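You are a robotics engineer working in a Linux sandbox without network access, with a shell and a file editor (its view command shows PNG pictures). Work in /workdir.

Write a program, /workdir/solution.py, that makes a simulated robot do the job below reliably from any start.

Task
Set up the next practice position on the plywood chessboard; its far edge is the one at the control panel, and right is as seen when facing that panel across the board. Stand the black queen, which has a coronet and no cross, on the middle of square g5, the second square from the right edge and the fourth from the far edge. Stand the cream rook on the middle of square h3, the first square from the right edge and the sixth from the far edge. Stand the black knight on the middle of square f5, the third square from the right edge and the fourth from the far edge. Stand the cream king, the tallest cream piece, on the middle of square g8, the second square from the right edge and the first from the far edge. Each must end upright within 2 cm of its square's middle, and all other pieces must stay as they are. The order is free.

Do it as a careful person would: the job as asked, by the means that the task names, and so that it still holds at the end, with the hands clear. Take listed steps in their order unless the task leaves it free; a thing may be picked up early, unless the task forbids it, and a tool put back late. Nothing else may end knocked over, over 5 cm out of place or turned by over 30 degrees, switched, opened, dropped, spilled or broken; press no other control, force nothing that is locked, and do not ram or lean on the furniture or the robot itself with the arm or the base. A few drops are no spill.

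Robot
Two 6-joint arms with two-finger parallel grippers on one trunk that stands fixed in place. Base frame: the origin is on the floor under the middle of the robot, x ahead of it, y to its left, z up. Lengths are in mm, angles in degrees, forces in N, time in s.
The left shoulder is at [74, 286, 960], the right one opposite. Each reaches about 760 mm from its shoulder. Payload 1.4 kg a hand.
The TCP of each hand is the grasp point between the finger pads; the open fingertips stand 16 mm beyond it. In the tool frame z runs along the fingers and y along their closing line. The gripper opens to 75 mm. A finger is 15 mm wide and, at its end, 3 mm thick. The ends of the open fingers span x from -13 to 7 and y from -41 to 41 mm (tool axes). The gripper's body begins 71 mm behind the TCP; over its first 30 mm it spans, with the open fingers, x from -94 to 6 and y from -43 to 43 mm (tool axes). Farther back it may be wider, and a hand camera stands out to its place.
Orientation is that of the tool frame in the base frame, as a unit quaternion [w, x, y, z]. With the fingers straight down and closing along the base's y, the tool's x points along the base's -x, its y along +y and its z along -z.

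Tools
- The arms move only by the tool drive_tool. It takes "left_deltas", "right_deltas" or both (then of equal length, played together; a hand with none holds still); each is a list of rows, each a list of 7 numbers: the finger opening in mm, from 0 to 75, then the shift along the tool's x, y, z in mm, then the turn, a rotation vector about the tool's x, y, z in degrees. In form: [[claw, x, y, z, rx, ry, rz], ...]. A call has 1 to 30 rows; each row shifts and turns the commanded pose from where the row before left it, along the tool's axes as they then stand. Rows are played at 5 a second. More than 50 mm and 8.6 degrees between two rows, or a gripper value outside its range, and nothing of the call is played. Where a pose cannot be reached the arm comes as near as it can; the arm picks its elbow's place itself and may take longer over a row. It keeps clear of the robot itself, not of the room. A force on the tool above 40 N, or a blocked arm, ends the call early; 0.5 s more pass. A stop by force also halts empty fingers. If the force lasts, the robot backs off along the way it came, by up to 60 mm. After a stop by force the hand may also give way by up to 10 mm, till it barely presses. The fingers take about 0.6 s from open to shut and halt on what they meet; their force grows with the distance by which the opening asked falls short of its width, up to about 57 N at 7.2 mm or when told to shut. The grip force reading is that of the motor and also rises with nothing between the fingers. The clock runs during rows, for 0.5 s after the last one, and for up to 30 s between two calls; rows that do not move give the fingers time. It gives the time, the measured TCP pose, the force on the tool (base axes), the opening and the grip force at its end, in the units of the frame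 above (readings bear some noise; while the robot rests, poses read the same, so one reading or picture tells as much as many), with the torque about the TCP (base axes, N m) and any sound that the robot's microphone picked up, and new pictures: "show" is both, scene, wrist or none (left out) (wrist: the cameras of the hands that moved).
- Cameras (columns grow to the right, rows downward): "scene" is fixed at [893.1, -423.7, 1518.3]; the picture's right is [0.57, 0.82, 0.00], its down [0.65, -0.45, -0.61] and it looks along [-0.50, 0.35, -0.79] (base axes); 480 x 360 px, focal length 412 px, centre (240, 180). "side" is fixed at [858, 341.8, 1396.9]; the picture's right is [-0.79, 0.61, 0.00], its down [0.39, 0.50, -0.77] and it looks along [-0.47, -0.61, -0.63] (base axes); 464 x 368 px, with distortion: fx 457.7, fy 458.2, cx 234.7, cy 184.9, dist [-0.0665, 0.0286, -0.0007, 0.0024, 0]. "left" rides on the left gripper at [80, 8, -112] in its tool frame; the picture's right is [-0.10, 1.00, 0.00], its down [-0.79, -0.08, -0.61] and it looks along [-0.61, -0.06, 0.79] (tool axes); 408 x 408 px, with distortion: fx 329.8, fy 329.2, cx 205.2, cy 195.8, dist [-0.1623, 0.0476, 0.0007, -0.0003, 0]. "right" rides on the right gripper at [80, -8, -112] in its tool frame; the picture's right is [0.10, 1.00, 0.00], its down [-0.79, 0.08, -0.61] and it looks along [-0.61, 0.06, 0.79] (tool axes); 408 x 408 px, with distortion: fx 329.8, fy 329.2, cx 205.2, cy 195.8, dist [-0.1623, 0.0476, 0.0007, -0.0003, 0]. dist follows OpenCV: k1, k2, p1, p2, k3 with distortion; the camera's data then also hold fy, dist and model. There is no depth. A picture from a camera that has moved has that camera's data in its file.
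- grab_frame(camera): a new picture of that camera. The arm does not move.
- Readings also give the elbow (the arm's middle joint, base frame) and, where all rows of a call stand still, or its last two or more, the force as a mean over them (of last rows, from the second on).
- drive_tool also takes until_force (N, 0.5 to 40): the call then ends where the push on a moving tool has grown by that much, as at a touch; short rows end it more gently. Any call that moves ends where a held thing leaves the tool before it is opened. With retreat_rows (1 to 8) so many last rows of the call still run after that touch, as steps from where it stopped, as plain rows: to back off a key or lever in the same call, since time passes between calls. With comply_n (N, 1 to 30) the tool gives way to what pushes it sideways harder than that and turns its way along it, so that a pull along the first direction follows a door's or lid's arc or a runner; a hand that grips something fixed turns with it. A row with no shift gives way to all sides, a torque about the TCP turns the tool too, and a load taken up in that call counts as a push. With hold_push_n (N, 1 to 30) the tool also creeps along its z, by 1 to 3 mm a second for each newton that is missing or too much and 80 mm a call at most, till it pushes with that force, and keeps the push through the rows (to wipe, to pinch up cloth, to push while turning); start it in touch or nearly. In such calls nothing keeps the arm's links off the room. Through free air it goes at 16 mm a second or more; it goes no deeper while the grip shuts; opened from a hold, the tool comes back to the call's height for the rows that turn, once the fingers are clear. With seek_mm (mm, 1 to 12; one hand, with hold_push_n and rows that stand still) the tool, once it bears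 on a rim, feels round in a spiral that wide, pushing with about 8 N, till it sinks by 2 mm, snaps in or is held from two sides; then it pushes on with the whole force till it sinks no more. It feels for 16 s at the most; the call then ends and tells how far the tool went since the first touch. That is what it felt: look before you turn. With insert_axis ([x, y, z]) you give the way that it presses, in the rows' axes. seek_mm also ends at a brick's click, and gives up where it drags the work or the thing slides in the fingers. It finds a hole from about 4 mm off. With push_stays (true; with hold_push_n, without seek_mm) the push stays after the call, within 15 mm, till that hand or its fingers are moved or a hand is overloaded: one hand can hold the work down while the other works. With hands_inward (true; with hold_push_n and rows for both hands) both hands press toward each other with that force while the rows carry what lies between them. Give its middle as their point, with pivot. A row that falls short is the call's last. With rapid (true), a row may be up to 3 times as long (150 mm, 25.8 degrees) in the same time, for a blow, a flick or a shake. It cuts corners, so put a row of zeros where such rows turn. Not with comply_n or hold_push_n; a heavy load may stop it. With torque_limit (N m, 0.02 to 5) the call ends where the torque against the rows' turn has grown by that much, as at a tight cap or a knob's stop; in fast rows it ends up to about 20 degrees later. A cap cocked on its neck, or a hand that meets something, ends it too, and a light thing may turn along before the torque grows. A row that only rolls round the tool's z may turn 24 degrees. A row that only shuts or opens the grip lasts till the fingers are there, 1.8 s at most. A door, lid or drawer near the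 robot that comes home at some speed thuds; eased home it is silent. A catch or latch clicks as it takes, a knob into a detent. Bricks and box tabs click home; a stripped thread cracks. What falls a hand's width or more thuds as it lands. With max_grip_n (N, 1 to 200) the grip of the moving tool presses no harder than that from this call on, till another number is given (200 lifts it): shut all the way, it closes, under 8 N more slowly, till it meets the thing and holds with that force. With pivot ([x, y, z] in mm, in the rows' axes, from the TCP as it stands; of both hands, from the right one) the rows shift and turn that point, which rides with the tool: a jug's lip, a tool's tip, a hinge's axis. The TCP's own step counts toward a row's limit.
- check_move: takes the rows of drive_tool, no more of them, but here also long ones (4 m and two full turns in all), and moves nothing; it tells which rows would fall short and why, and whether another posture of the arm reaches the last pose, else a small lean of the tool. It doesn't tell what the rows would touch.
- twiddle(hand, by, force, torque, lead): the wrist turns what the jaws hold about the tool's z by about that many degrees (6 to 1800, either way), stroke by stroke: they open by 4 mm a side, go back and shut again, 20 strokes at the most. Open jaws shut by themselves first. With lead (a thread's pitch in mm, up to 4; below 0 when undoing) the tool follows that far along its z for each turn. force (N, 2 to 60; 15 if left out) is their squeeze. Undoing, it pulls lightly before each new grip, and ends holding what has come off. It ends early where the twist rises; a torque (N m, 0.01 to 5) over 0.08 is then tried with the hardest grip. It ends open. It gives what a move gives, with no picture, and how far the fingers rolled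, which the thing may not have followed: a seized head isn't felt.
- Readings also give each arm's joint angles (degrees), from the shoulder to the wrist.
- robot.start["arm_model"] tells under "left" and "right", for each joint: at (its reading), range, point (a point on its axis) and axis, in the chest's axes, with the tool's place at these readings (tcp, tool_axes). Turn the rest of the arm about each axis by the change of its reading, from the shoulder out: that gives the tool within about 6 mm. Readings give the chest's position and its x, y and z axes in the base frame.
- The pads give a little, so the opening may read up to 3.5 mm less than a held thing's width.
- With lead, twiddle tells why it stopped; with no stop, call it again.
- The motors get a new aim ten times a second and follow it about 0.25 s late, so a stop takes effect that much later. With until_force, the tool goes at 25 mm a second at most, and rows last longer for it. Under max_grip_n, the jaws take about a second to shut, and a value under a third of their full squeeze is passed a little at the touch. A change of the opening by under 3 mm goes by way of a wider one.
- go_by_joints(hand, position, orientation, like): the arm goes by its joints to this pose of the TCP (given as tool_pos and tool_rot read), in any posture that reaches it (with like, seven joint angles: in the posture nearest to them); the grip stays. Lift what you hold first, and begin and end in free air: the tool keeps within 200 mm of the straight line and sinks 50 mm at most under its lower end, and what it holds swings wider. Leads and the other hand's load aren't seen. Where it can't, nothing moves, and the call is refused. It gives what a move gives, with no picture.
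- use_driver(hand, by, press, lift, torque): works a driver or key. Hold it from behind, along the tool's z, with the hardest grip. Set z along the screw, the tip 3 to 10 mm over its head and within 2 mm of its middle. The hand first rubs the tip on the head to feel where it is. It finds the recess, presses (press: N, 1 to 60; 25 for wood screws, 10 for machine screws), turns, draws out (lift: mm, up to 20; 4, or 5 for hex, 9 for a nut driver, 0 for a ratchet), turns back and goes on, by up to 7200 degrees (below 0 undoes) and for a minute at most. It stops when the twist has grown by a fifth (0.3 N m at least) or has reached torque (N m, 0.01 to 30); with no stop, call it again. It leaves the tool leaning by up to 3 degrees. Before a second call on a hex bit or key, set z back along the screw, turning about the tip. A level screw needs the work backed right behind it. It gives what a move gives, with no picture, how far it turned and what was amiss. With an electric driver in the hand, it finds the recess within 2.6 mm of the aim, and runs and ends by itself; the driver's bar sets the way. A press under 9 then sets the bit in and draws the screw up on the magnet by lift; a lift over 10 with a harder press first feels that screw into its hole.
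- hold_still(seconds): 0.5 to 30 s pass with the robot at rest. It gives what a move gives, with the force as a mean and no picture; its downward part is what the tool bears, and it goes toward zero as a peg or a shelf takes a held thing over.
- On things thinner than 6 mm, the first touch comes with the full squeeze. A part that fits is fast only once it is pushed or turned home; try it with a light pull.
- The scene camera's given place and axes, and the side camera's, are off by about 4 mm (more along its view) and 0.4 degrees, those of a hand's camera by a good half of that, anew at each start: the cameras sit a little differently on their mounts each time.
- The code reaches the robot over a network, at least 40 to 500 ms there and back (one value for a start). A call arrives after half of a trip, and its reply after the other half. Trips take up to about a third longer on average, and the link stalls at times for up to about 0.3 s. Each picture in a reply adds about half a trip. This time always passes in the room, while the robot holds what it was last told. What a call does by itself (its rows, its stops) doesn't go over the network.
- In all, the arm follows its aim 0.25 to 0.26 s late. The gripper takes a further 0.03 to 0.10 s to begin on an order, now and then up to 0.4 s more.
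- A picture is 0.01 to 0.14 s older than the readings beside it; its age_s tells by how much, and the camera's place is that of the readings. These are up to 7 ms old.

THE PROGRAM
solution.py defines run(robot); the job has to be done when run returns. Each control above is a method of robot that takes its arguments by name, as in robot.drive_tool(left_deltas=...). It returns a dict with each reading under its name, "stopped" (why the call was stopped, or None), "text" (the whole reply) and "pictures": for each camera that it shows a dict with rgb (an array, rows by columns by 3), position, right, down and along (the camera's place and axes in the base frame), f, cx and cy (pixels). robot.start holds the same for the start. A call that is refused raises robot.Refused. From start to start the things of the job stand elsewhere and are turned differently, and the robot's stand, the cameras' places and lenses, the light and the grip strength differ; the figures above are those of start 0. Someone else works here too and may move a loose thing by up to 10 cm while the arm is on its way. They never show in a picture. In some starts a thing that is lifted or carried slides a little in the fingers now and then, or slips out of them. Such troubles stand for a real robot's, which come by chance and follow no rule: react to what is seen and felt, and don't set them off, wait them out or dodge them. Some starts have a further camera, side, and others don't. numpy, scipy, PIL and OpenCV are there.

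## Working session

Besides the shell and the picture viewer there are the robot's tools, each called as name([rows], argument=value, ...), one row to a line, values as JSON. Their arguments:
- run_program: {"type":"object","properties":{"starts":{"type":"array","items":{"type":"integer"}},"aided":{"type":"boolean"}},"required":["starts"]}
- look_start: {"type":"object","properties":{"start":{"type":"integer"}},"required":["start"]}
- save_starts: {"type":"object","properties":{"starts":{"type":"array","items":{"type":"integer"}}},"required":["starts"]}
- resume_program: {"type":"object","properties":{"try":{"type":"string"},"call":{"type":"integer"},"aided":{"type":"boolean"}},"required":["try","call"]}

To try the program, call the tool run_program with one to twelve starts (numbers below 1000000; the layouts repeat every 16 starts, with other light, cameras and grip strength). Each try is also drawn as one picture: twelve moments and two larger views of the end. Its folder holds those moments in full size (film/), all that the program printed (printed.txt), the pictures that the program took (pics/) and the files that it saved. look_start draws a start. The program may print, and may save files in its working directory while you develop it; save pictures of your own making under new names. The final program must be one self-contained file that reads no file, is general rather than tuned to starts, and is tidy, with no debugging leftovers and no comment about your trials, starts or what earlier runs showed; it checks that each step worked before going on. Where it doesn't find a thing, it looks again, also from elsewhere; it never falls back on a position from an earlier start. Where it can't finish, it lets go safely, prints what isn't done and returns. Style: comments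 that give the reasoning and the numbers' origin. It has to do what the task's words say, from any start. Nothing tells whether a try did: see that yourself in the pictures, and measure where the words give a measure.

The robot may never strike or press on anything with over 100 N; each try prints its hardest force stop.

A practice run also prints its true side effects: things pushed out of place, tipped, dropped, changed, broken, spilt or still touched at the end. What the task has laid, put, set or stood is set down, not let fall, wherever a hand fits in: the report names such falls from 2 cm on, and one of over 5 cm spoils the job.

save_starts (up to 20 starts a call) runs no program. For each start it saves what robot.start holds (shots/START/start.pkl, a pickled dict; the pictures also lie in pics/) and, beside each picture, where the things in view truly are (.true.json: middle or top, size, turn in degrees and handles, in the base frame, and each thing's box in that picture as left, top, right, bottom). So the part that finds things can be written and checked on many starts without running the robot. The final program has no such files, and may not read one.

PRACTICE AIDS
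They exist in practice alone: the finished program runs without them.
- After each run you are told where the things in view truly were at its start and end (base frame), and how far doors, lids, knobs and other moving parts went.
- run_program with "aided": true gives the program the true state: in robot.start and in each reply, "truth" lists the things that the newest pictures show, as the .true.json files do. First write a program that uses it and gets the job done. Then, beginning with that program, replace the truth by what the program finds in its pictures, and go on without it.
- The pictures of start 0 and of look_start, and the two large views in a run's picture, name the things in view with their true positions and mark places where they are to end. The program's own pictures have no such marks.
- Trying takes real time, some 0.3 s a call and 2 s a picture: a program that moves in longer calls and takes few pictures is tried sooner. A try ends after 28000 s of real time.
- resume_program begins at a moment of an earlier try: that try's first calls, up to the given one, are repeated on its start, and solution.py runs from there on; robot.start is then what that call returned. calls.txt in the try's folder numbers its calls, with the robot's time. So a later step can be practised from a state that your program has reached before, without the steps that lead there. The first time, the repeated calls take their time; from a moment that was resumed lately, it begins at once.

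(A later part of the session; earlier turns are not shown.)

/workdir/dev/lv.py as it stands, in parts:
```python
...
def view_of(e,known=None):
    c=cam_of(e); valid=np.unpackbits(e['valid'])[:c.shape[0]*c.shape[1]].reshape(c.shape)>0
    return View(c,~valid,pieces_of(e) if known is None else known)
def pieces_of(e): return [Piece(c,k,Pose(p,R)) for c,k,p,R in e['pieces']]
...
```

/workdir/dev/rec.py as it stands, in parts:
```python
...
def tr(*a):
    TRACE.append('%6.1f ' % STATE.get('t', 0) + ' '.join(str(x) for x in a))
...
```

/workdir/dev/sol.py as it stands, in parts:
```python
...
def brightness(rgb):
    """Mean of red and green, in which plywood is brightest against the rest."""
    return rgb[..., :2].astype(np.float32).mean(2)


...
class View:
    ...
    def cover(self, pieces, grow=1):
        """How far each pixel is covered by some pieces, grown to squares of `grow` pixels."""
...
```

run_program(starts=[0,1,2,4], aided=true)

```text
start 0: the program ran to its end; ended at 419 s after 286 calls; force stops 0; side effects: none; picture: runs/016_start0/film.png
truly, at the start (base frame, mm): black queen middle [699.0, -145.0, 829.0], turned 60.0 degrees; square g five top [615.0, -127.0, 791.0], turned 180.0 degrees; white rook middle [585.0, -301.0, 818.0], turned -38.0 degrees; square h three top [561.0, -19.0, 791.0], turned 180.0 degrees; black knight middle [638.0, -22.0, 820.0], turned 132.0 degrees; square f five top [669.0, -127.0, 791.0], turned 180.0 degrees; white king middle [720.0, -287.0, 834.0], turned 76.0 degrees; square g eight top [615.0, -289.0, 791.0], turned 180.0 degrees; ring pull middle [425.0, -298.0, 869.0], turned to -0.0 degrees (shut 0.0, open 80.0); open soda can middle [422.0, -290.0, 810.0], turned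 -156.0 degrees; scrap of masking tape middle [506.0, -445.0, 797.0], turned 180.0 degrees; white knight middle [561.0, 91.0, 820.0], turned 142.0 degrees; black pawn middle [563.0, 35.0, 813.0], turned -130.0 degrees; board power switch middle [612.0, -430.0, 972.0], turned to 11.0 degrees (shut -11.0, open 11.0); white pawn middle [616.0, -238.0, 813.0], turned -50.0 degrees; black pawn middle [618.0, -78.0, 813.0], turned 180.0 degrees
truly, at the end (base frame, mm): black queen middle [618.0, -124.0, 829.0], turned 91.0 degrees; square g five top [615.0, -127.0, 791.0], turned 180.0 degrees; white rook middle [562.0, -19.0, 818.0], turned 81.0 degrees; square h three top [561.0, -19.0, 791.0], turned 180.0 degrees; black knight middle [671.0, -126.0, 820.0], turned -179.0 degrees; square f five top [669.0, -127.0, 791.0], turned 180.0 degrees; white king middle [618.0, -291.0, 834.0], turned 54.0 degrees; square g eight top [615.0, -289.0, 791.0], turned 180.0 degrees; black pawn middle [618.0, -78.0, 813.0], turned 180.0 degrees; white pawn middle [667.0, -74.0, 813.0], turned 20.0 degrees; white pawn middle [616.0, -238.0, 813.0], turned -50.0 degrees; black pawn middle [563.0, 35.0, 813.0], turned -130.0 degrees; white pawn middle [670.0, -233.0, 813.0], turned -170.0 degrees; black pawn middle [672.0, 32.0, 813.0], turned -90.0 degrees; white pawn middle [727.0, -26.0, 813.0], turned -110.0 degrees; white knight middle [561.0, 91.0, 820.0], turned 142.0 degrees
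truly, parts that move: ring pull turns from 0 (shut) to 80 (open) degrees: -0 at the start, -0 to -0 on the way, -0 at the end; board power switch turns from -11 (shut) to 11 (open) degrees: 11 at the start, 11 to 11 on the way, 11 at the end; mode dial turns from 0 (shut) to 110 (open) degrees: 0 at the start, 0 to 0 on the way, 0 at the end; piece button slides from 0 (shut) to 3 (open) mm: -0 at the start, -0 to -0 on the way, -0 at the end
[1, 1, 1, 1]

start 1: the program ran to its end; ended at 401 s after 287 calls; force stops 0; side effects: none; picture: runs/016_start1/film.png
truly, at the start (base frame, mm): black queen middle [726.0, -109.0, 829.0], turned -3.0 degrees; square g five top [615.0, -127.0, 791.0], turned 180.0 degrees; white rook middle [550.0, -258.0, 818.0], turned -41.0 degrees; square h three top [561.0, -19.0, 791.0], turned 180.0 degrees; black knight middle [624.0, -5.0, 820.0], turned -177.0 degrees; square f five top [669.0, -127.0, 791.0], turned 180.0 degrees; white king middle [721.0, -293.0, 834.0], turned -172.0 degrees; square g eight top [615.0, -289.0, 791.0], turned 180.0 degrees; ring pull middle [425.0, -298.0, 869.0], turned to -0.0 degrees (shut 0.0, open 80.0); open soda can middle [422.0, -290.0, 810.0], turned -156.0 degrees; board power switch middle [612.0, -430.0, 972.0], turned to 11.0 degrees (shut -11.0, open 11.0); white pawn middle [616.0, -238.0, 813.0], turned -50.0 degrees; scrap of masking tape middle [506.0, -445.0, 797.0], turned 180.0 degrees; white knight middle [561.0, 91.0, 820.0], turned 142.0 degrees; black pawn middle [563.0, 35.0, 813.0], turned -130.0 degrees; black pawn middle [618.0, -78.0, 813.0], turned 180.0 degrees
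truly, at the end (base frame, mm): black queen middle [616.0, -128.0, 829.0], turned 26.0 degrees; square g five top [615.0, -127.0, 791.0], turned 180.0 degrees; white rook middle [563.0, -17.0, 818.0], turned 90.0 degrees; square h three top [561.0, -19.0, 791.0], turned 180.0 degrees; black knight middle [670.0, -127.0, 820.0], turned -168.0 degrees; square f five top [669.0, -127.0, 791.0], turned 180.0 degrees; white king middle [617.0, -289.0, 834.0], turned 138.0 degrees; square g eight top [615.0, -289.0, 791.0], turned 180.0 degrees; black pawn middle [618.0, -78.0, 813.0], turned 180.0 degrees; white pawn middle [667.0, -74.0, 813.0], turned 20.0 degrees; black pawn middle [563.0, 35.0, 813.0], turned -130.0 degrees; white pawn middle [616.0, -238.0, 813.0], turned -50.0 degrees; white pawn middle [670.0, -233.0, 813.0], turned -170.0 degrees; black pawn middle [672.0, 32.0, 813.0], turned -90.0 degrees; white pawn middle [727.0, -26.0, 813.0], turned -110.0 degrees; white knight middle [561.0, 91.0, 820.0], turned 142.0 degrees
truly, parts that move: ring pull turns from 0 (shut) to 80 (open) degrees: -0 at the start, -0 to -0 on the way, -0 at the end; board power switch turns from -11 (shut) to 11 (open) degrees: 11 at the start, 11 to 11 on the way, 11 at the end; mode dial turns from 0 (shut) to 110 (open) degrees: 0 at the start, 0 to 0 on the way, 0 at the end; piece button slides from 0 (shut) to 3 (open) mm: -0 at the start, -0 to -0 on the way, -0 at the end
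the fingers closed beside the cream rook
[1, 1, 1, 1]

start 2: the program ran to its end; ended at 319 s after 249 calls; force stops 0; side effects: none; picture: runs/016_start2/film.png
truly, at the start (base frame, mm): black queen middle [720.0, -172.0, 829.0], turned 171.0 degrees; square g five top [615.0, -177.0, 791.0], turned 180.0 degrees; white rook middle [560.0, -330.0, 818.0], turned -68.0 degrees; square h three top [561.0, -69.0, 791.0], turned 180.0 degrees; black knight middle [623.0, -43.0, 820.0], turned 134.0 degrees; square f five top [669.0, -177.0, 791.0], turned 180.0 degrees; white king middle [720.0, -318.0, 834.0], turned -93.0 degrees; square g eight top [615.0, -339.0, 791.0], turned 180.0 degrees; ring pull middle [425.0, -348.0, 869.0], turned to -0.0 degrees (shut 0.0, open 80.0); open soda can middle [422.0, -340.0, 810.0], turned -156.0 degrees; white knight middle [561.0, 41.0, 820.0], turned 142.0 degrees; black pawn middle [563.0, -15.0, 813.0], turned -130.0 degrees; board power switch middle [612.0, -480.0, 972.0], turned to 11.0 degrees (shut -11.0, open 11.0); white pawn middle [616.0, -288.0, 813.0], turned -50.0 degrees; scrap of masking tape middle [506.0, -495.0, 797.0], turned 180.0 degrees; black pawn middle [618.0, -128.0, 813.0], turned 180.0 degrees
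truly, at the end (base frame, mm): black queen middle [616.0, -177.0, 829.0], turned -158.0 degrees; square g five top [615.0, -177.0, 791.0], turned 180.0 degrees; white rook middle [561.0, -68.0, 818.0], turned -57.0 degrees; square h three top [561.0, -69.0, 791.0], turned 180.0 degrees; black knight middle [669.0, -174.0, 820.0], turned 116.0 degrees; square f five top [669.0, -177.0, 791.0], turned 180.0 degrees; white king middle [620.0, -339.0, 834.0], turned -133.0 degrees; square g eight top [615.0, -339.0, 791.0], turned 180.0 degrees; black pawn middle [618.0, -128.0, 813.0], turned 180.0 degrees; white pawn middle [667.0, -124.0, 813.0], turned 20.0 degrees; black pawn middle [563.0, -15.0, 813.0], turned -130.0 degrees; white pawn middle [616.0, -288.0, 813.0], turned -50.0 degrees; black pawn middle [672.0, -18.0, 813.0], turned -90.0 degrees; white pawn middle [727.0, -76.0, 813.0], turned -110.0 degrees; white pawn middle [670.0, -283.0, 813.0], turned -170.0 degrees; black pawn middle [723.0, -18.0, 813.0], turned -160.0 degrees
truly, parts that move: ring pull turns from 0 (shut) to 80 (open) degrees: -0 at the start, -0 to -0 on the way, -0 at the end; board power switch turns from -11 (shut) to 11 (open) degrees: 11 at the start, 11 to 11 on the way, 11 at the end; mode dial turns from 0 (shut) to 110 (open) degrees: 0 at the start, 0 to 0 on the way, 0 at the end; piece button slides from 0 (shut) to 3 (open) mm: -0 at the start, -0 to -0 on the way, -0 at the end
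[1, 1, 1, 1]

start 4: the program ran to its end; ended at 370 s after 249 calls; force stops 0; side effects: none; picture: runs/016_start4/film.png
truly, at the start (base frame, mm): black queen middle [695.0, -207.0, 829.0], turned -5.0 degrees; square g five top [615.0, -177.0, 791.0], turned 180.0 degrees; white rook middle [569.0, -351.0, 818.0], turned 138.0 degrees; square h three top [561.0, -69.0, 791.0], turned 180.0 degrees; black knight middle [622.0, -35.0, 820.0], turned 73.0 degrees; square f five top [669.0, -177.0, 791.0], turned 180.0 degrees; white king middle [721.0, -343.0, 834.0], turned -172.0 degrees; square g eight top [615.0, -339.0, 791.0], turned 180.0 degrees; ring pull middle [425.0, -348.0, 869.0], turned to -0.0 degrees (shut 0.0, open 80.0); open soda can middle [422.0, -340.0, 810.0], turned -156.0 degrees; white pawn middle [616.0, -288.0, 813.0], turned -50.0 degrees; black pawn middle [618.0, -128.0, 813.0], turned 180.0 degrees; scrap of masking tape middle [506.0, -495.0, 797.0], turned 180.0 degrees; black pawn middle [563.0, -15.0, 813.0], turned -130.0 degrees; board power switch middle [612.0, -480.0, 972.0], turned to 11.0 degrees (shut -11.0, open 11.0); white pawn middle [670.0, -283.0, 813.0], turned -170.0 degrees
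truly, at the end (base frame, mm): black queen middle [619.0, -176.0, 829.0], turned 17.0 degrees; square g five top [615.0, -177.0, 791.0], turned 180.0 degrees; white rook middle [561.0, -67.0, 818.0], turned -162.0 degrees; square h three top [561.0, -69.0, 791.0], turned 180.0 degrees; black knight middle [670.0, -177.0, 820.0], turned 10.0 degrees; square f five top [669.0, -177.0, 791.0], turned 180.0 degrees; white king middle [614.0, -341.0, 834.0], turned 139.0 degrees; square g eight top [615.0, -339.0, 791.0], turned 180.0 degrees; black pawn middle [618.0, -128.0, 813.0], turned 180.0 degrees; white pawn middle [667.0, -124.0, 813.0], turned 20.0 degrees; black pawn middle [563.0, -15.0, 813.0], turned -130.0 degrees; black pawn middle [672.0, -18.0, 813.0], turned -90.0 degrees; white pawn middle [616.0, -288.0, 813.0], turned -50.0 degrees; white pawn middle [727.0, -76.0, 813.0], turned -110.0 degrees; white pawn middle [670.0, -283.0, 813.0], turned -170.0 degrees; black pawn middle [723.0, -18.0, 813.0], turned -160.0 degrees
truly, parts that move: ring pull turns from 0 (shut) to 80 (open) degrees: -0 at the start, -0 to -0 on the way, -0 at the end; board power switch turns from -11 (shut) to 11 (open) degrees: 11 at the start, 11 to 11 on the way, 11 at the end; mode dial turns from 0 (shut) to 110 (open) degrees: 0 at the start, 0 to 0 on the way, 0 at the end; piece button slides from 0 (shut) to 3 (open) mm: -0 at the start, -0 to -0 on the way, -0 at the end; scan button slides from 0 (shut) to 3 (open) mm: -0 at the start, -0 to -0 on the way, -0 at the end
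[1, 1, 1, 1]
```

```bash
cd /workdir && cat > dev/sm.py <<'EOF'
import sys,pickle,re,glob,numpy as np
for d in sorted(sum([glob.glob('/workdir/runs/'+a+'*') for a in sys.argv[1:]],[])):
    T=open(d+'/trace.txt').read().splitlines(); o,L=pickle.load(open(d+'/log.pkl','rb'))
    print('==',d.split('/')[-1],'views',len(L),set(e['name'] for e in L),T[-1])
    # truth jumps of pieces not in the hand
    last={}
    for i,e in enumerate(L):
        for t in e['truth'] or []:
            if t['name'] in('black queen','white king','white rook','black knight'):
                first=[u for u in e['truth'] if u['name']==t['name']][0]
                if t is not first: continue
                c=np.array(t['centre'])-o; n=t['name']
                load=[e['pieces'][k][:2] for k in e['load']]
                if n in last and np.linalg.norm(c-last[n][0])>6 and not load and not last[n][1]:
                    print('   MOVED',n,last[n][0][:2],'->',c[:2],'tilt',t['tilt'],'t',last[n][2],e['t'],'view',i,'hand',last[n][3].round(),e['hand'][0].round())
                last[n]=(c,load,e['t'],e['hand'][0])
    miss=np.array([[float(x) for x in re.search(r'miss=\[([^\]]*)\]',l).group(1).split()] for l in T if 'followed' in l])
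    print('   follow miss mean',miss[10:].mean(0).round(1),'sd',miss[10:].std(0).round(1),'max',abs(miss[10:]).max(0),'sag',[l for l in T if 'followed' in l][-1].split('sag=')[1])
    print('   grasp miss',[round(float(l.split('=')[1]),1) for l in T if 'at grasp' in l],'widths',[re.search(r' w (\S+)',T[i-1]).group(1) for i,l in enumerate(T) if 'gripped' in l],'lifts',[re.search(r' z(\S+) tilt',l).group(1)[:-2] for l in T if ' held ' in l and 'TRUE' in l])
    for l in T:
        if 'TROUBLE' in l or 'NEWS' in l or ('windows' in l and 'found=[]' not in l) or 'Error' in l: print('  ',l[:230])
        if 'PLAN' in l: print('  ',re.sub(' +',' ',l)[:150])
EOF
python3 dev/sm.py 016
```

```text
== 016_start0 views 164 {'side', 'hand', 'scene'}  418.0 cpu 127.07789928
   follow miss mean [ 0.3 -0.2  0.6] sd [1.3 1.4 3.2] max [ 4.2  3.5 12.9] sag [-0.09, 0.49, -1.35, 0.82, -0.02, 0.1]
   grasp miss [2.3, 2.7, 1.3, 2.1, 2.1] widths ['20.1', '8.8', '16.3', '16.5', '16.2'] lifts ['13', '18', '19', '0', '7', '15', '14', '14', '12', '12', '14', '14', '6', '20', '20', '20', '22', '18', '17', '19', '20', '20', '0', '21', '13', '0', '13', '13', '15', '16', '0']
    35.7 PLAN black queen [-50.9 -45.1 0. ] cost 6.9 tilt 54 h 52.0 yaw 10.0 -> 40.0 open 41 clear 30 17 n 15 lift 15
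    112.0 PLAN black knight [-110.4 77.9 0. ] cost 16.1 tilt 45 h 46.0 yaw 20.0 -> 0.0 open 52 clear 22 11 n 50 lift 15
    196.9 PLAN cream rook [-164.4 -201.1 0. ] cost 8.9 tilt 36 h 43.0 yaw -60.0 -> 60.0 open 39 clear 22 22 n 52 lift 15
    288.9 PLAN black knight [-97.8 -30.7 0. ] cost 15.6 tilt 45 h 46.0 yaw -10.0 -> 0.0 open 33 clear 7 11 n 4 lift 15
    353.6 PLAN cream king [ -30.1 -186.6 0. ] cost 9.9 tilt 57 h 63.0 yaw -20.0 -> -40.0 open 42 clear 15 20 n 22 lift 15
== 016_start1 views 162 {'side', 'hand', 'scene'}  400.3 cpu 112.946972055
   MOVED white rook [-200. -158.] -> [-181. -182.] tilt 0 t 132.9 135.6 view 47 hand [-198. -156.  125.] [-199. -154.   82.]
   follow miss mean [ 0.1 -0.1  0.6] sd [1.5 1.  4.1] max [ 9.5  2.8 18.8] sag [-0.07, -0.51, 0.36, -0.31, -0.06, -0.19]
   grasp miss [1.9, 0.6, 1.7, 0.9, 1.4] widths ['19.0', '0.0', '16.7', '16.7', '21.3'] lifts ['14', '18', '17', '17', '16', '15', '0', '20', '18', '15', '12', '19', '17', '20', '15', '0', '12', '16', '19', '19', '19', '0', '15', '13', '17', '17', '13', '0']
    34.7 PLAN black knight [-123.8 95.7 0. ] cost 8.5 tilt 48 h 40.0 yaw 20.0 -> 20.0 open 40 clear 15 20 n 32 lift 15
    114.6 PLAN cream rook [-199.7 -157.7 0. ] cost 8.5 tilt 36 h 43.0 yaw -70.0 -> 60.0 open 39 clear 20 22 n 46 lift 15
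    142.2 TROUBLE why=the fingers closed beside the cream rook
    173.4 PLAN cream rook [-180.1 -181.7 0. ] cost 8.7 tilt 36 h 43.0 yaw -70.0 -> 60.0 open 39 clear 22 22 n 49 lift 15
    261.7 PLAN black queen [-23.6 -9.1 0. ] cost 10.9 tilt 63 h 60.0 yaw 10.0 -> 40.0 open 41 clear 20 20 n 25 lift 15
    335.3 PLAN cream king [ -29. -193.2 0. ] cost 10.0 tilt 54 h 55.0 yaw 10.0 -> -40.0 open 42 clear 15 19 n 24 lift 15
== 016_start2 views 146 {'side', 'hand', 'scene'}  318.4 cpu 89.997665687
   follow miss mean [-0.2 -0.3  0.2] sd [1.5 1.3 2.4] max [4.5 5.  6.1] sag [-0.09, -0.58, 0.36, -0.46, -0.0, -0.06]
   grasp miss [2.2, 2.0, 1.4, 1.3] widths ['20.2', '30.8', '16.5', '21.3'] lifts ['18', '13', '15', '17', '0', '16', '15', '17', '20', '16', '18', '13', '18', '18', '0', '15', '21', '15', '17', '17', '16', '16', '0', '16', '17', '20', '19', '16', '0']
    34.0 PLAN black queen [-29.2 -21.8 0. ] cost 7.2 tilt 54 h 52.0 yaw 10.0 -> 40.0 open 41 clear 30 17 n 18 lift 15
    101.2 PLAN black knight [-125.2 106.8 0. ] cost 13.0 tilt 42 h 46.0 yaw 20.0 -> 0.0 open 52 clear 15 15 n 51 lift 15
    179.9 PLAN cream rook [-190. -180.1 0. ] cost 5.4 tilt 24 h 43.0 yaw 0.0 -> 10.0 open 39 clear 22 21 n 37 lift 15
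    212.8 NEWS news=something black has turned up on the board
    253.6 PLAN cream king [ -29.9 -168.1 0. ] cost 9.0 tilt 51 h 55.0 yaw 0.0 -> -40.0 open 42 clear 15 18 n 25 lift 15
== 016_start4 views 143 {'side', 'hand', 'scene'}  368.8 cpu 96.871953659
   follow miss mean [ 0.1 -0.3 -0. ] sd [1.2 1.  3.3] max [ 4.1  2.8 11.6] sag [0.04, -0.31, 0.47, -0.55, 0.12, 0.12]
   grasp miss [2.9, 2.7, 2.7, 2.4] widths ['19.9', '14.7', '16.1', '21.3'] lifts ['15', '16', '17', '0', '13', '17', '17', '15', '13', '14', '14', '13', '0', '20', '22', '20', '19', '24', '20', '18', '21', '0', '12', '15', '18', '20', '18', '0']
    36.5 PLAN black queen [-54.8 -57.1 0. ] cost 6.7 tilt 51 h 52.0 yaw 10.0 -> 30.0 open 41 clear 30 16 n 14 lift 15
    114.4 PLAN black knight [-128.4 113.9 0. ] cost 12.0 tilt 45 h 46.0 yaw 50.0 -> 0.0 open 43 clear 24 12 n 46 lift 15
    206.1 PLAN cream rook [-180.8 -201.1 0. ] cost 7.1 tilt 27 h 43.0 yaw -50.0 -> 10.0 open 39 clear 20 15 n 45 lift 15
    250.4 NEWS news=something black has turned up on the board
    297.4 PLAN cream king [ -28.7 -193.1 0. ] cost 10.2 tilt 57 h 55.0 yaw 10.0 -> -40.0 open 42 clear 13 19 n 24 lift 15
```

```bash
cd /workdir && export OMP_NUM_THREADS=1 && cat > dev/tr.sh <<'EOF'
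#!/bin/bash
# tr.sh run t0 t1
awk -v a=$2 -v b=$3 '$1>=a && $1<=b' /workdir/runs/$1/trace.txt | grep -v -e 'locate' | sed -e 's/ lag \[[^]]*\]//' -e 's/ sag=.*//' -e 's/  */ /g' | awk '/play/{p=$0; next} /view #/{v=v" "$3; next} /followed|settled|gripped/{print p, "|", $0; next} {print v, $0; v=""}' | sed -e 's/ play -> //' -e 's/| *[0-9.]* /| /' | cut -c1-180
EOF
chmod +x dev/tr.sh; dev/tr.sh 016_start1 128 143; dev/tr.sh 016_start0 125 168 | grep -v followed; grep -B3 NEWS runs/016_start[24]/trace.txt | cut -c1-100
```

```text
 132.9[-198.3 -155.9 125.6] el 38.0 w 39.1 gf 0.1 F [-1.4, -0.8, 1.1]  | followed miss=[-1.4 -1.8 -0.5]
 #44 #45 #46  132.9 confirm cream rook [-199.7 -157.7 0. ] shift [ 0. -1.2 0. ] [ 965.6 1451.5] [ 985.9 1476.1] TRUE [-200. -158.] z0.0 tilt 0 yaw -41.0
 135.6[-197.3 -156.2 84.1] el 52.9 w 39.1 gf 0.1 F [7.0, 2.7, 1.1]  | followed miss=[-2.4 -1.5 -7.1]
 #47  135.6 confirm cream rook [-199.7 -157.7 0. ] shift [ 12. -12. 0.] [-376.9 1216.6] [ 366.9 1149.8] TRUE [-181. -182.] z0.0 tilt 0 yaw -40.0
 137.4[-198.6 -158.8 78.3] el 54.1 w 39.1 gf 0.1 F [1.3, 1.1, 1.2]  | settled by=[-0.4 0.2 0.8 -0.6 0.1 -0.3] miss=[-1.1 1.1 -1.3]
 138.9[-199.1 -156.7 43.3] el 56.7 w 39.1 gf 0.1 F [-3.6, -1.8, 2.0]  | followed miss=[-0.6 -1. -0.3]
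 #48  138.9 confirm cream rook [-199.7 -157.7 0. ] shift [ 12. -12. 0.] [-341. 877.8] [ 69.3 790.9] TRUE [-181. -182.] z0.0 tilt 0 yaw -40.0
  138.9 at grasp miss=0.6101536846748082
 142.2[-200.8 -158.3 37.9] el 57.7 w 0.0 gf 0.1 F [-2.2, -1.8, 0.1]  | gripped
  142.2 TROUBLE why=the fingers closed beside the cream rook
 #35 #36 #37  129.4 confirm black knight [-110.4 77.9 0. ] shift [0. 0. 0.] [2066. 2338.4] [2066. 2338.4] TRUE [-112. 78.] z0.0 tilt 0 yaw 132.0
 #38  132.3 confirm black knight [-110.4 77.9 0. ] shift [1.2 0. 0. ] [1391.7 1692.9] [1408.9 1691. ] TRUE [-112. 78.] z0.0 tilt 0 yaw 132.0
 #39  134.5 confirm black knight [-110.4 77.9 0. ] shift [1.2 0. 0. ] [1046.5 1502.6] [1064.3 1498.6] TRUE [-112. 78.] z0.0 tilt 0 yaw 132.0
  134.5 at grasp miss=2.6807810997511745
 138.6[-109.5 81.7 48.1] el 39.7 w 8.8 gf 34.4 F [2.0, 2.3, 1.8]  | gripped
 141.2[-112.9 78. 55.9] el 35.2 w 8.8 gf 34.8 F [13.1, 8.5, -1.9]  | settled by=[-0.1 -0.2 -2. 1.2 -0.2 0.1] miss=[2.1 1.1 5.1]
 #40  141.2 held black knight [-116.5 72.4 5.8] shift [ -1.6 3.1 -12. ] [ 362.6 1035.4] [ 806. 1372.6] TRUE [-132. 68.] z7.0 tilt 2 yaw -159.0
 #41 #42 #43  143.9 held black knight [-141.7 77.1 2.6] shift [ 1.9 -1.4 2.4] [ 663.8 1370.2] [ 715.2 1306.9] TRUE [-150. 63.] z15.0 tilt 1 yaw -127.0
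 #44 #45 #46  147.4 held black knight [-184.9 30.7 3.2] shift [-1. 0.6 -1.2] [ 748. 1306.9] [ 768.2 1335.8] TRUE [-194. 17.] z14.0 tilt 2 yaw -119.0
 #47 #48 #49  150.8 held black knight [-184.2 -22.1 2.5] shift [ 0. -0.1 -2.4] [ 871.9 1335.8] [ 898. 1401.3] TRUE [-192. -37.] z14.0 tilt 2 yaw -119.0
 #50 #51 #52  154.2 held black knight [-156.4 -74.3 -1.8] shift [-1. 0.6 1.2] [ 574.7 1401.3] [ 588. 1370.2] TRUE [-165. -89.] z12.0 tilt 1 yaw -119.0
 #53 #54 #55  157.9 held black knight [-119.3 -82.6 -1.5] shift [ 0.8 -0.9 -1.2] [ 637.9 1370.2] [ 657.4 1401.3] TRUE [-130. -95.] z12.0 tilt 1 yaw -137.0
 #56 #57 #58  161.6 held black knight [-83.7 -66.7 -0.1] shift [0. 0. 2.4] [ 655.6 1401.3] [ 674.7 1335.8] TRUE [-99. -73.] z14.0 tilt 1 yaw -159.0
 #59 #60 #61  165.2 held black knight [-84.5 -30.4 1.9] shift [-0. 2.4 -1.2] [464.5 853.8] [512.2 754.7] TRUE [-101. -31.] z14.0 tilt 1 yaw -179.0
 #62  167.7 held black knight [-82. -28.5 -6.7] shift [-0. -0. -1.2] [579.7 779.8] [587. 795.] TRUE [-99. -32.] z6.0 tilt 1 yaw -179.0
runs/016_start2/trace.txt- 212.8 view #93
runs/016_start2/trace.txt- 212.8 view #94
runs/016_start2/trace.txt- 212.8 held cream rook [-193.6  -22.2   17.1] shift [0. 0. 0.] [535.  775.
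runs/016_start2/trace.txt: 212.8 NEWS news=something black has turned up on the board
--
runs/016_start4/trace.txt- 250.4 view #90
runs/016_start4/trace.txt- 250.4 view #91
runs/016_start4/trace.txt- 250.4 held cream rook [-182.6  -28.1   23.6] shift [-0.  -1.2 -0. ] [520.
runs/016_start4/trace.txt: 250.4 NEWS news=something black has turned up on the board
```

```bash
cd /workdir && export OMP_NUM_THREADS=1 && python3 dev/lv.py 016_start0 39 40 50 62 && cp v/lv.png v/a.png && python3 dev/lv.py 016_start2 92 93 94 && cp v/lv.png v/b.png; grep -n ' play' runs/016_start0/trace.txt | awk '$2>134 && $2<142' | cut -c1-150
```

```text
152: 134.5   play -> [-112.1   80.8   46.6] el 39.9 lag [-0.2  1.3 -1.2 -0.2 -0.1  0.1] w 52.0 gf 0.2 F [-12.3, -6.4, 0.2]  
158: 138.6   play -> [-109.5   81.7   48.1] el 39.7 lag [-0.1  1.1 -1.   0.7  0.   0.1] w 8.8 gf 34.4 F [2.0, 2.3, 1.8]  
160: 140.0   play -> [-114.1   78.    48.1] el 36.8 lag [-0.2  0.5 -1.8  0.7  0.2 -0.1] w 8.8 gf 34.1 F [-11.6, -5.7, -1.0]  
162: 141.2   play -> [-112.9   78.    55.9] el 35.2 lag [-0.1 -0.5 -1.   0.2  0.   0.2] w 8.8 gf 34.8 F [13.1, 8.5, -1.9]  
```

View /workdir/v/a.png

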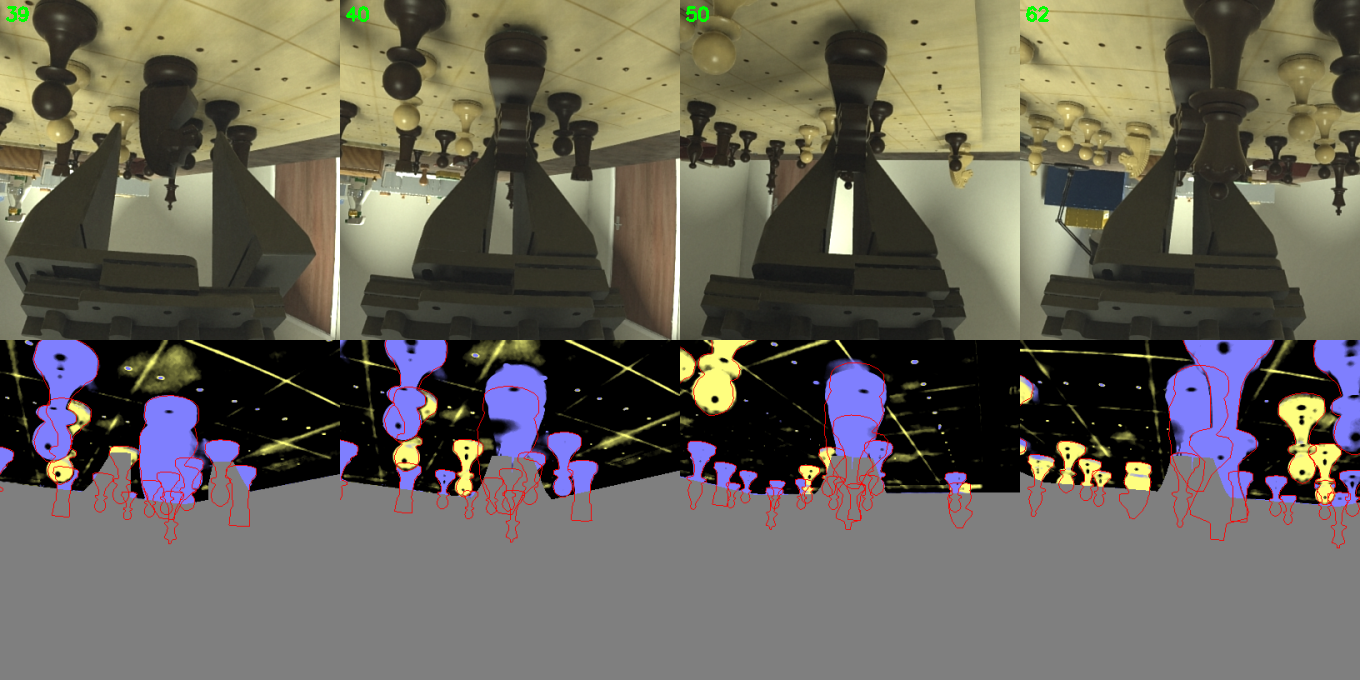

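View /workdir/v/b.png

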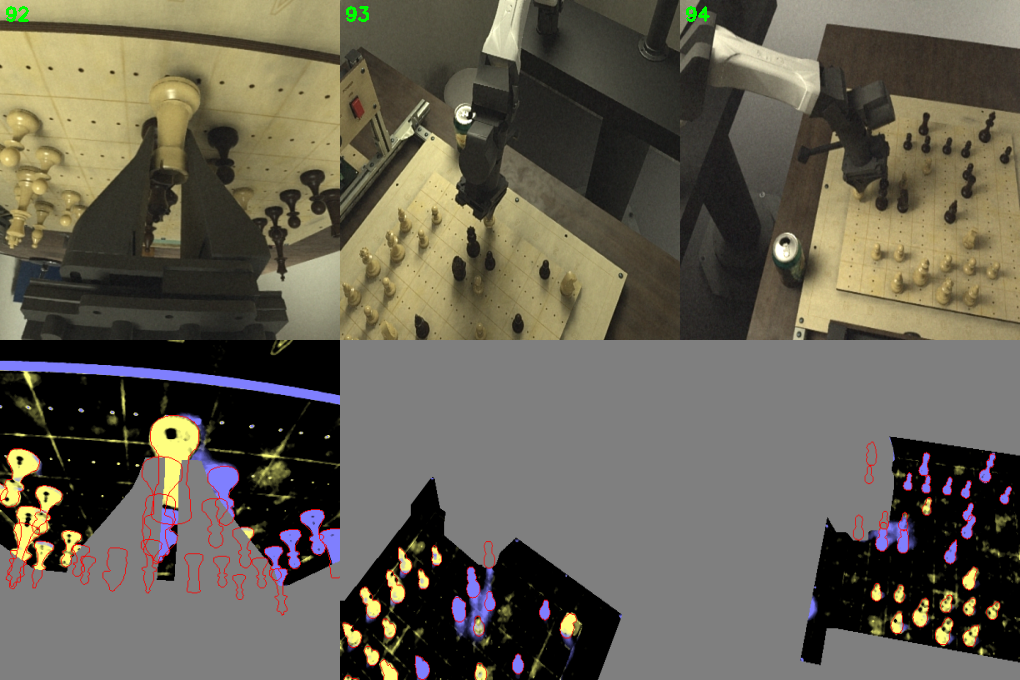

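```bash
cd /workdir && export OMP_NUM_THREADS=1 && cat > dev/t13.py <<'EOF'
import sys; sys.path.insert(0,'/workdir/dev')
from lv import *
np.set_printoptions(precision=2,suppress=True,linewidth=200)
for run in ['016_start0','016_start1','016_start2','016_start4']:
    o,L=load(run); acc={}
    for e in L[11::2]:
        v=view_of(e); P=pieces_of(e)
        if not v.valid.any(): continue
        rgb=v.camera.rgb; sm=cv2.GaussianBlur(rgb.astype(np.float32),(0,0),0.8)+3
        grey=np.log(cv2.medianBlur(brightness(rgb),3)+3)
        free=v.valid&(v.cover(P,7)<.05)
        wood=free&(v.evidence['black']<-.9)
        if wood.sum()<500: continue
        f=np.dstack([grey,np.log(sm[...,0]/sm[...,2]),np.log(sm[...,0]/sm[...,1])]); f=f-np.median(f[wood],0)
        blk=cv2.erode((v.cover([p for p in P if p.colour=='black'])>.9).astype(np.uint8),np.ones((3,3)))>0
        blk&=v.valid&(v.cover([p for p in P if p.colour=='cream'],3)<.05)
        sh=cv2.morphologyEx((free&(v.evidence['black']>0)).astype(np.uint8),cv2.MORPH_OPEN,np.ones((5,5) if e['name']!='hand' else (15,15)))>0
        a=acc.setdefault(e['name'],[[],[]]); a[0].append(f[blk]); a[1].append(f[sh])
    for n,a in acc.items():
        b,s=map(np.concatenate,a)
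        print(run,n,'black',len(b),*np.percentile(b,[10,50,90],axis=0).T,'| shadow',len(s),*(np.percentile(s,[10,50,90],axis=0).T if len(s) else []))
EOF
python3 dev/t13.py; grep -h -e 'confirm' -e ' held ' runs/016*/trace.txt | python3 -c "
import sys,re,numpy as np
R={}
for l in sys.stdin:
    g=[np.array(x.split(),float) for x in re.findall(r'\[([^\]]*)\]',l)[:4]]
    w=l.split(); R.setdefault((w[1],w[3]),[]).append((g[2][0]/max(g[2][1],1),(g[3][0]-g[2][0])/max(g[2][1],100),np.linalg.norm(g[1]),g[2][1]))
for k,v in sorted(R.items()):
    v=np.array(v); print(k,len(v),'ratio',np.sort(v[:,0])[:5].round(2),'gain',np.sort(v[:,1])[-4:].round(2),'shift',np.sort(v[:,2])[-4:].round(1),'area',np.sort(v[:,3])[:3].round())
"
```

```text
016_start0 hand black 298159 [-1.51 -1.32 -1.05] [-0.23 -0.14 -0.04] [-0.01  0.03  0.06] | shadow 447 [-1.15 -1.04 -0.95] [-0.    0.04  0.07] [0.01 0.02 0.03]
016_start0 side black 33291 [-1.65 -1.51 -1.29] [-0.24 -0.14 -0.  ] [-0.02  0.03  0.07] | shadow 1244 [-1.43 -0.79 -0.62] [-0.1  -0.01  0.09] [-0.02  0.01  0.06]
016_start0 scene black 27276 [-1.51 -1.36 -1.16] [-0.25 -0.16 -0.04] [-0.01  0.02  0.06] | shadow 237 [-0.93 -0.73 -0.58] [-0.12 -0.06 -0.03] [-0.03 -0.02  0.  ]
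016_start1 hand black 227267 [-1.58 -1.35 -0.93] [-0.25 -0.13 -0.  ] [-0.02  0.03  0.08] | shadow 4531 [-1.82 -1.29 -0.76] [-0.26 -0.05  0.02] [-0.04  0.    0.05]
016_start1 side black 21662 [-1.52 -1.42 -1.26] [-0.15 -0.08  0.05] [0.02 0.04 0.06] | shadow 0
016_start1 scene black 30565 [-1.52 -1.4  -1.23] [-0.25 -0.17 -0.05] [-0.01  0.03  0.06] | shadow 1064 [-0.88 -0.69 -0.51] [-0.08 -0.05  0.01] [-0.02 -0.01  0.02]
016_start2 hand black 256605 [-1.54 -1.34 -1.11] [-0.22 -0.11 -0.  ] [-0.01  0.04  0.09] | shadow 1182 [-0.99 -0.93 -0.88] [0.02 0.05 0.09] [0.01 0.03 0.1 ]
016_start2 side black 23328 [-1.44 -1.29 -1.09] [-0.25 -0.16 -0.05] [-0.02  0.03  0.07] | shadow 1415 [-1.19 -0.68 -0.5 ] [-0.27 -0.07 -0.04] [-0.04 -0.01  0.01]
016_start2 scene black 16970 [-1.67 -1.53 -1.33] [-0.23 -0.15 -0.  ] [-0.02  0.02  0.06] | shadow 940 [-0.89 -0.82 -0.68] [-0.02  0.02  0.05] [-0.01  0.01  0.03]
016_start4 hand black 215161 [-1.56 -1.35 -1.01] [-0.2  -0.1   0.01] [-0.    0.04  0.09] | shadow 5761 [-1.53 -0.9  -0.77] [-0.13  0.06  0.15] [0.01 0.09 0.12]
016_start4 side black 24597 [-1.54 -1.42 -1.25] [-0.19 -0.12  0.01] [0.01 0.04 0.07] | shadow 70 [-1.25 -0.76 -0.6 ] [-0.03  0.01  0.05] [0.01 0.01 0.04]
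016_start4 scene black 22881 [-1.5  -1.38 -1.18] [-0.22 -0.15 -0.03] [0.   0.03 0.06] | shadow 635 [-0.76 -0.63 -0.48] [-0.06 -0.04 -0.03] [-0.02 -0.01 -0.  ]
('confirm', 'king') 12 ratio [0.41 0.45 0.45 0.45 0.47] gain [0.01 0.02 0.02 0.03] shift [1.7 2.7 3.8 4.9] area [618. 627. 697.]
('confirm', 'knight') 15 ratio [0.56 0.64 0.67 0.68 0.7 ] gain [0.02 0.04 0.41 0.43] shift [ 1.2  4.3  4.3 12.9] area [ 67. 225. 958.]
('confirm', 'queen') 12 ratio [0.43 0.46 0.49 0.58 0.63] gain [0.   0.   0.   0.08] shift [0.  0.  3.8 9.7] area [207. 228. 739.]
('confirm', 'rook') 15 ratio [-0.39 -0.38 -0.31 -0.29  0.64] gain [0.13 0.47 0.61 0.81] shift [12.2 14.6 17.  17. ] area [742. 794. 878.]
('held', 'king') 23 ratio [0.45 0.45 0.5  0.73 0.75] gain [0.02 0.03 0.03 0.05] shift [1.7 1.7 1.7 2.7] area [122. 295. 358.]
('held', 'knight') 38 ratio [0.35 0.36 0.41 0.47 0.47] gain [0.06 0.07 0.1  0.43] shift [ 2.7  3.4  3.6 12.5] area [235. 264. 269.]
('held', 'queen') 19 ratio [0.57 0.57 0.63 0.64 0.67] gain [0.02 0.07 0.09 0.13] shift [1.2 1.7 2.4 2.7] area [245. 711. 718.]
('held', 'rook') 36 ratio [0.42 0.47 0.53 0.57 0.58] gain [0.01 0.02 0.05 0.07] shift [1.2 1.2 1.2 1.7] area [529. 572. 601.]
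```

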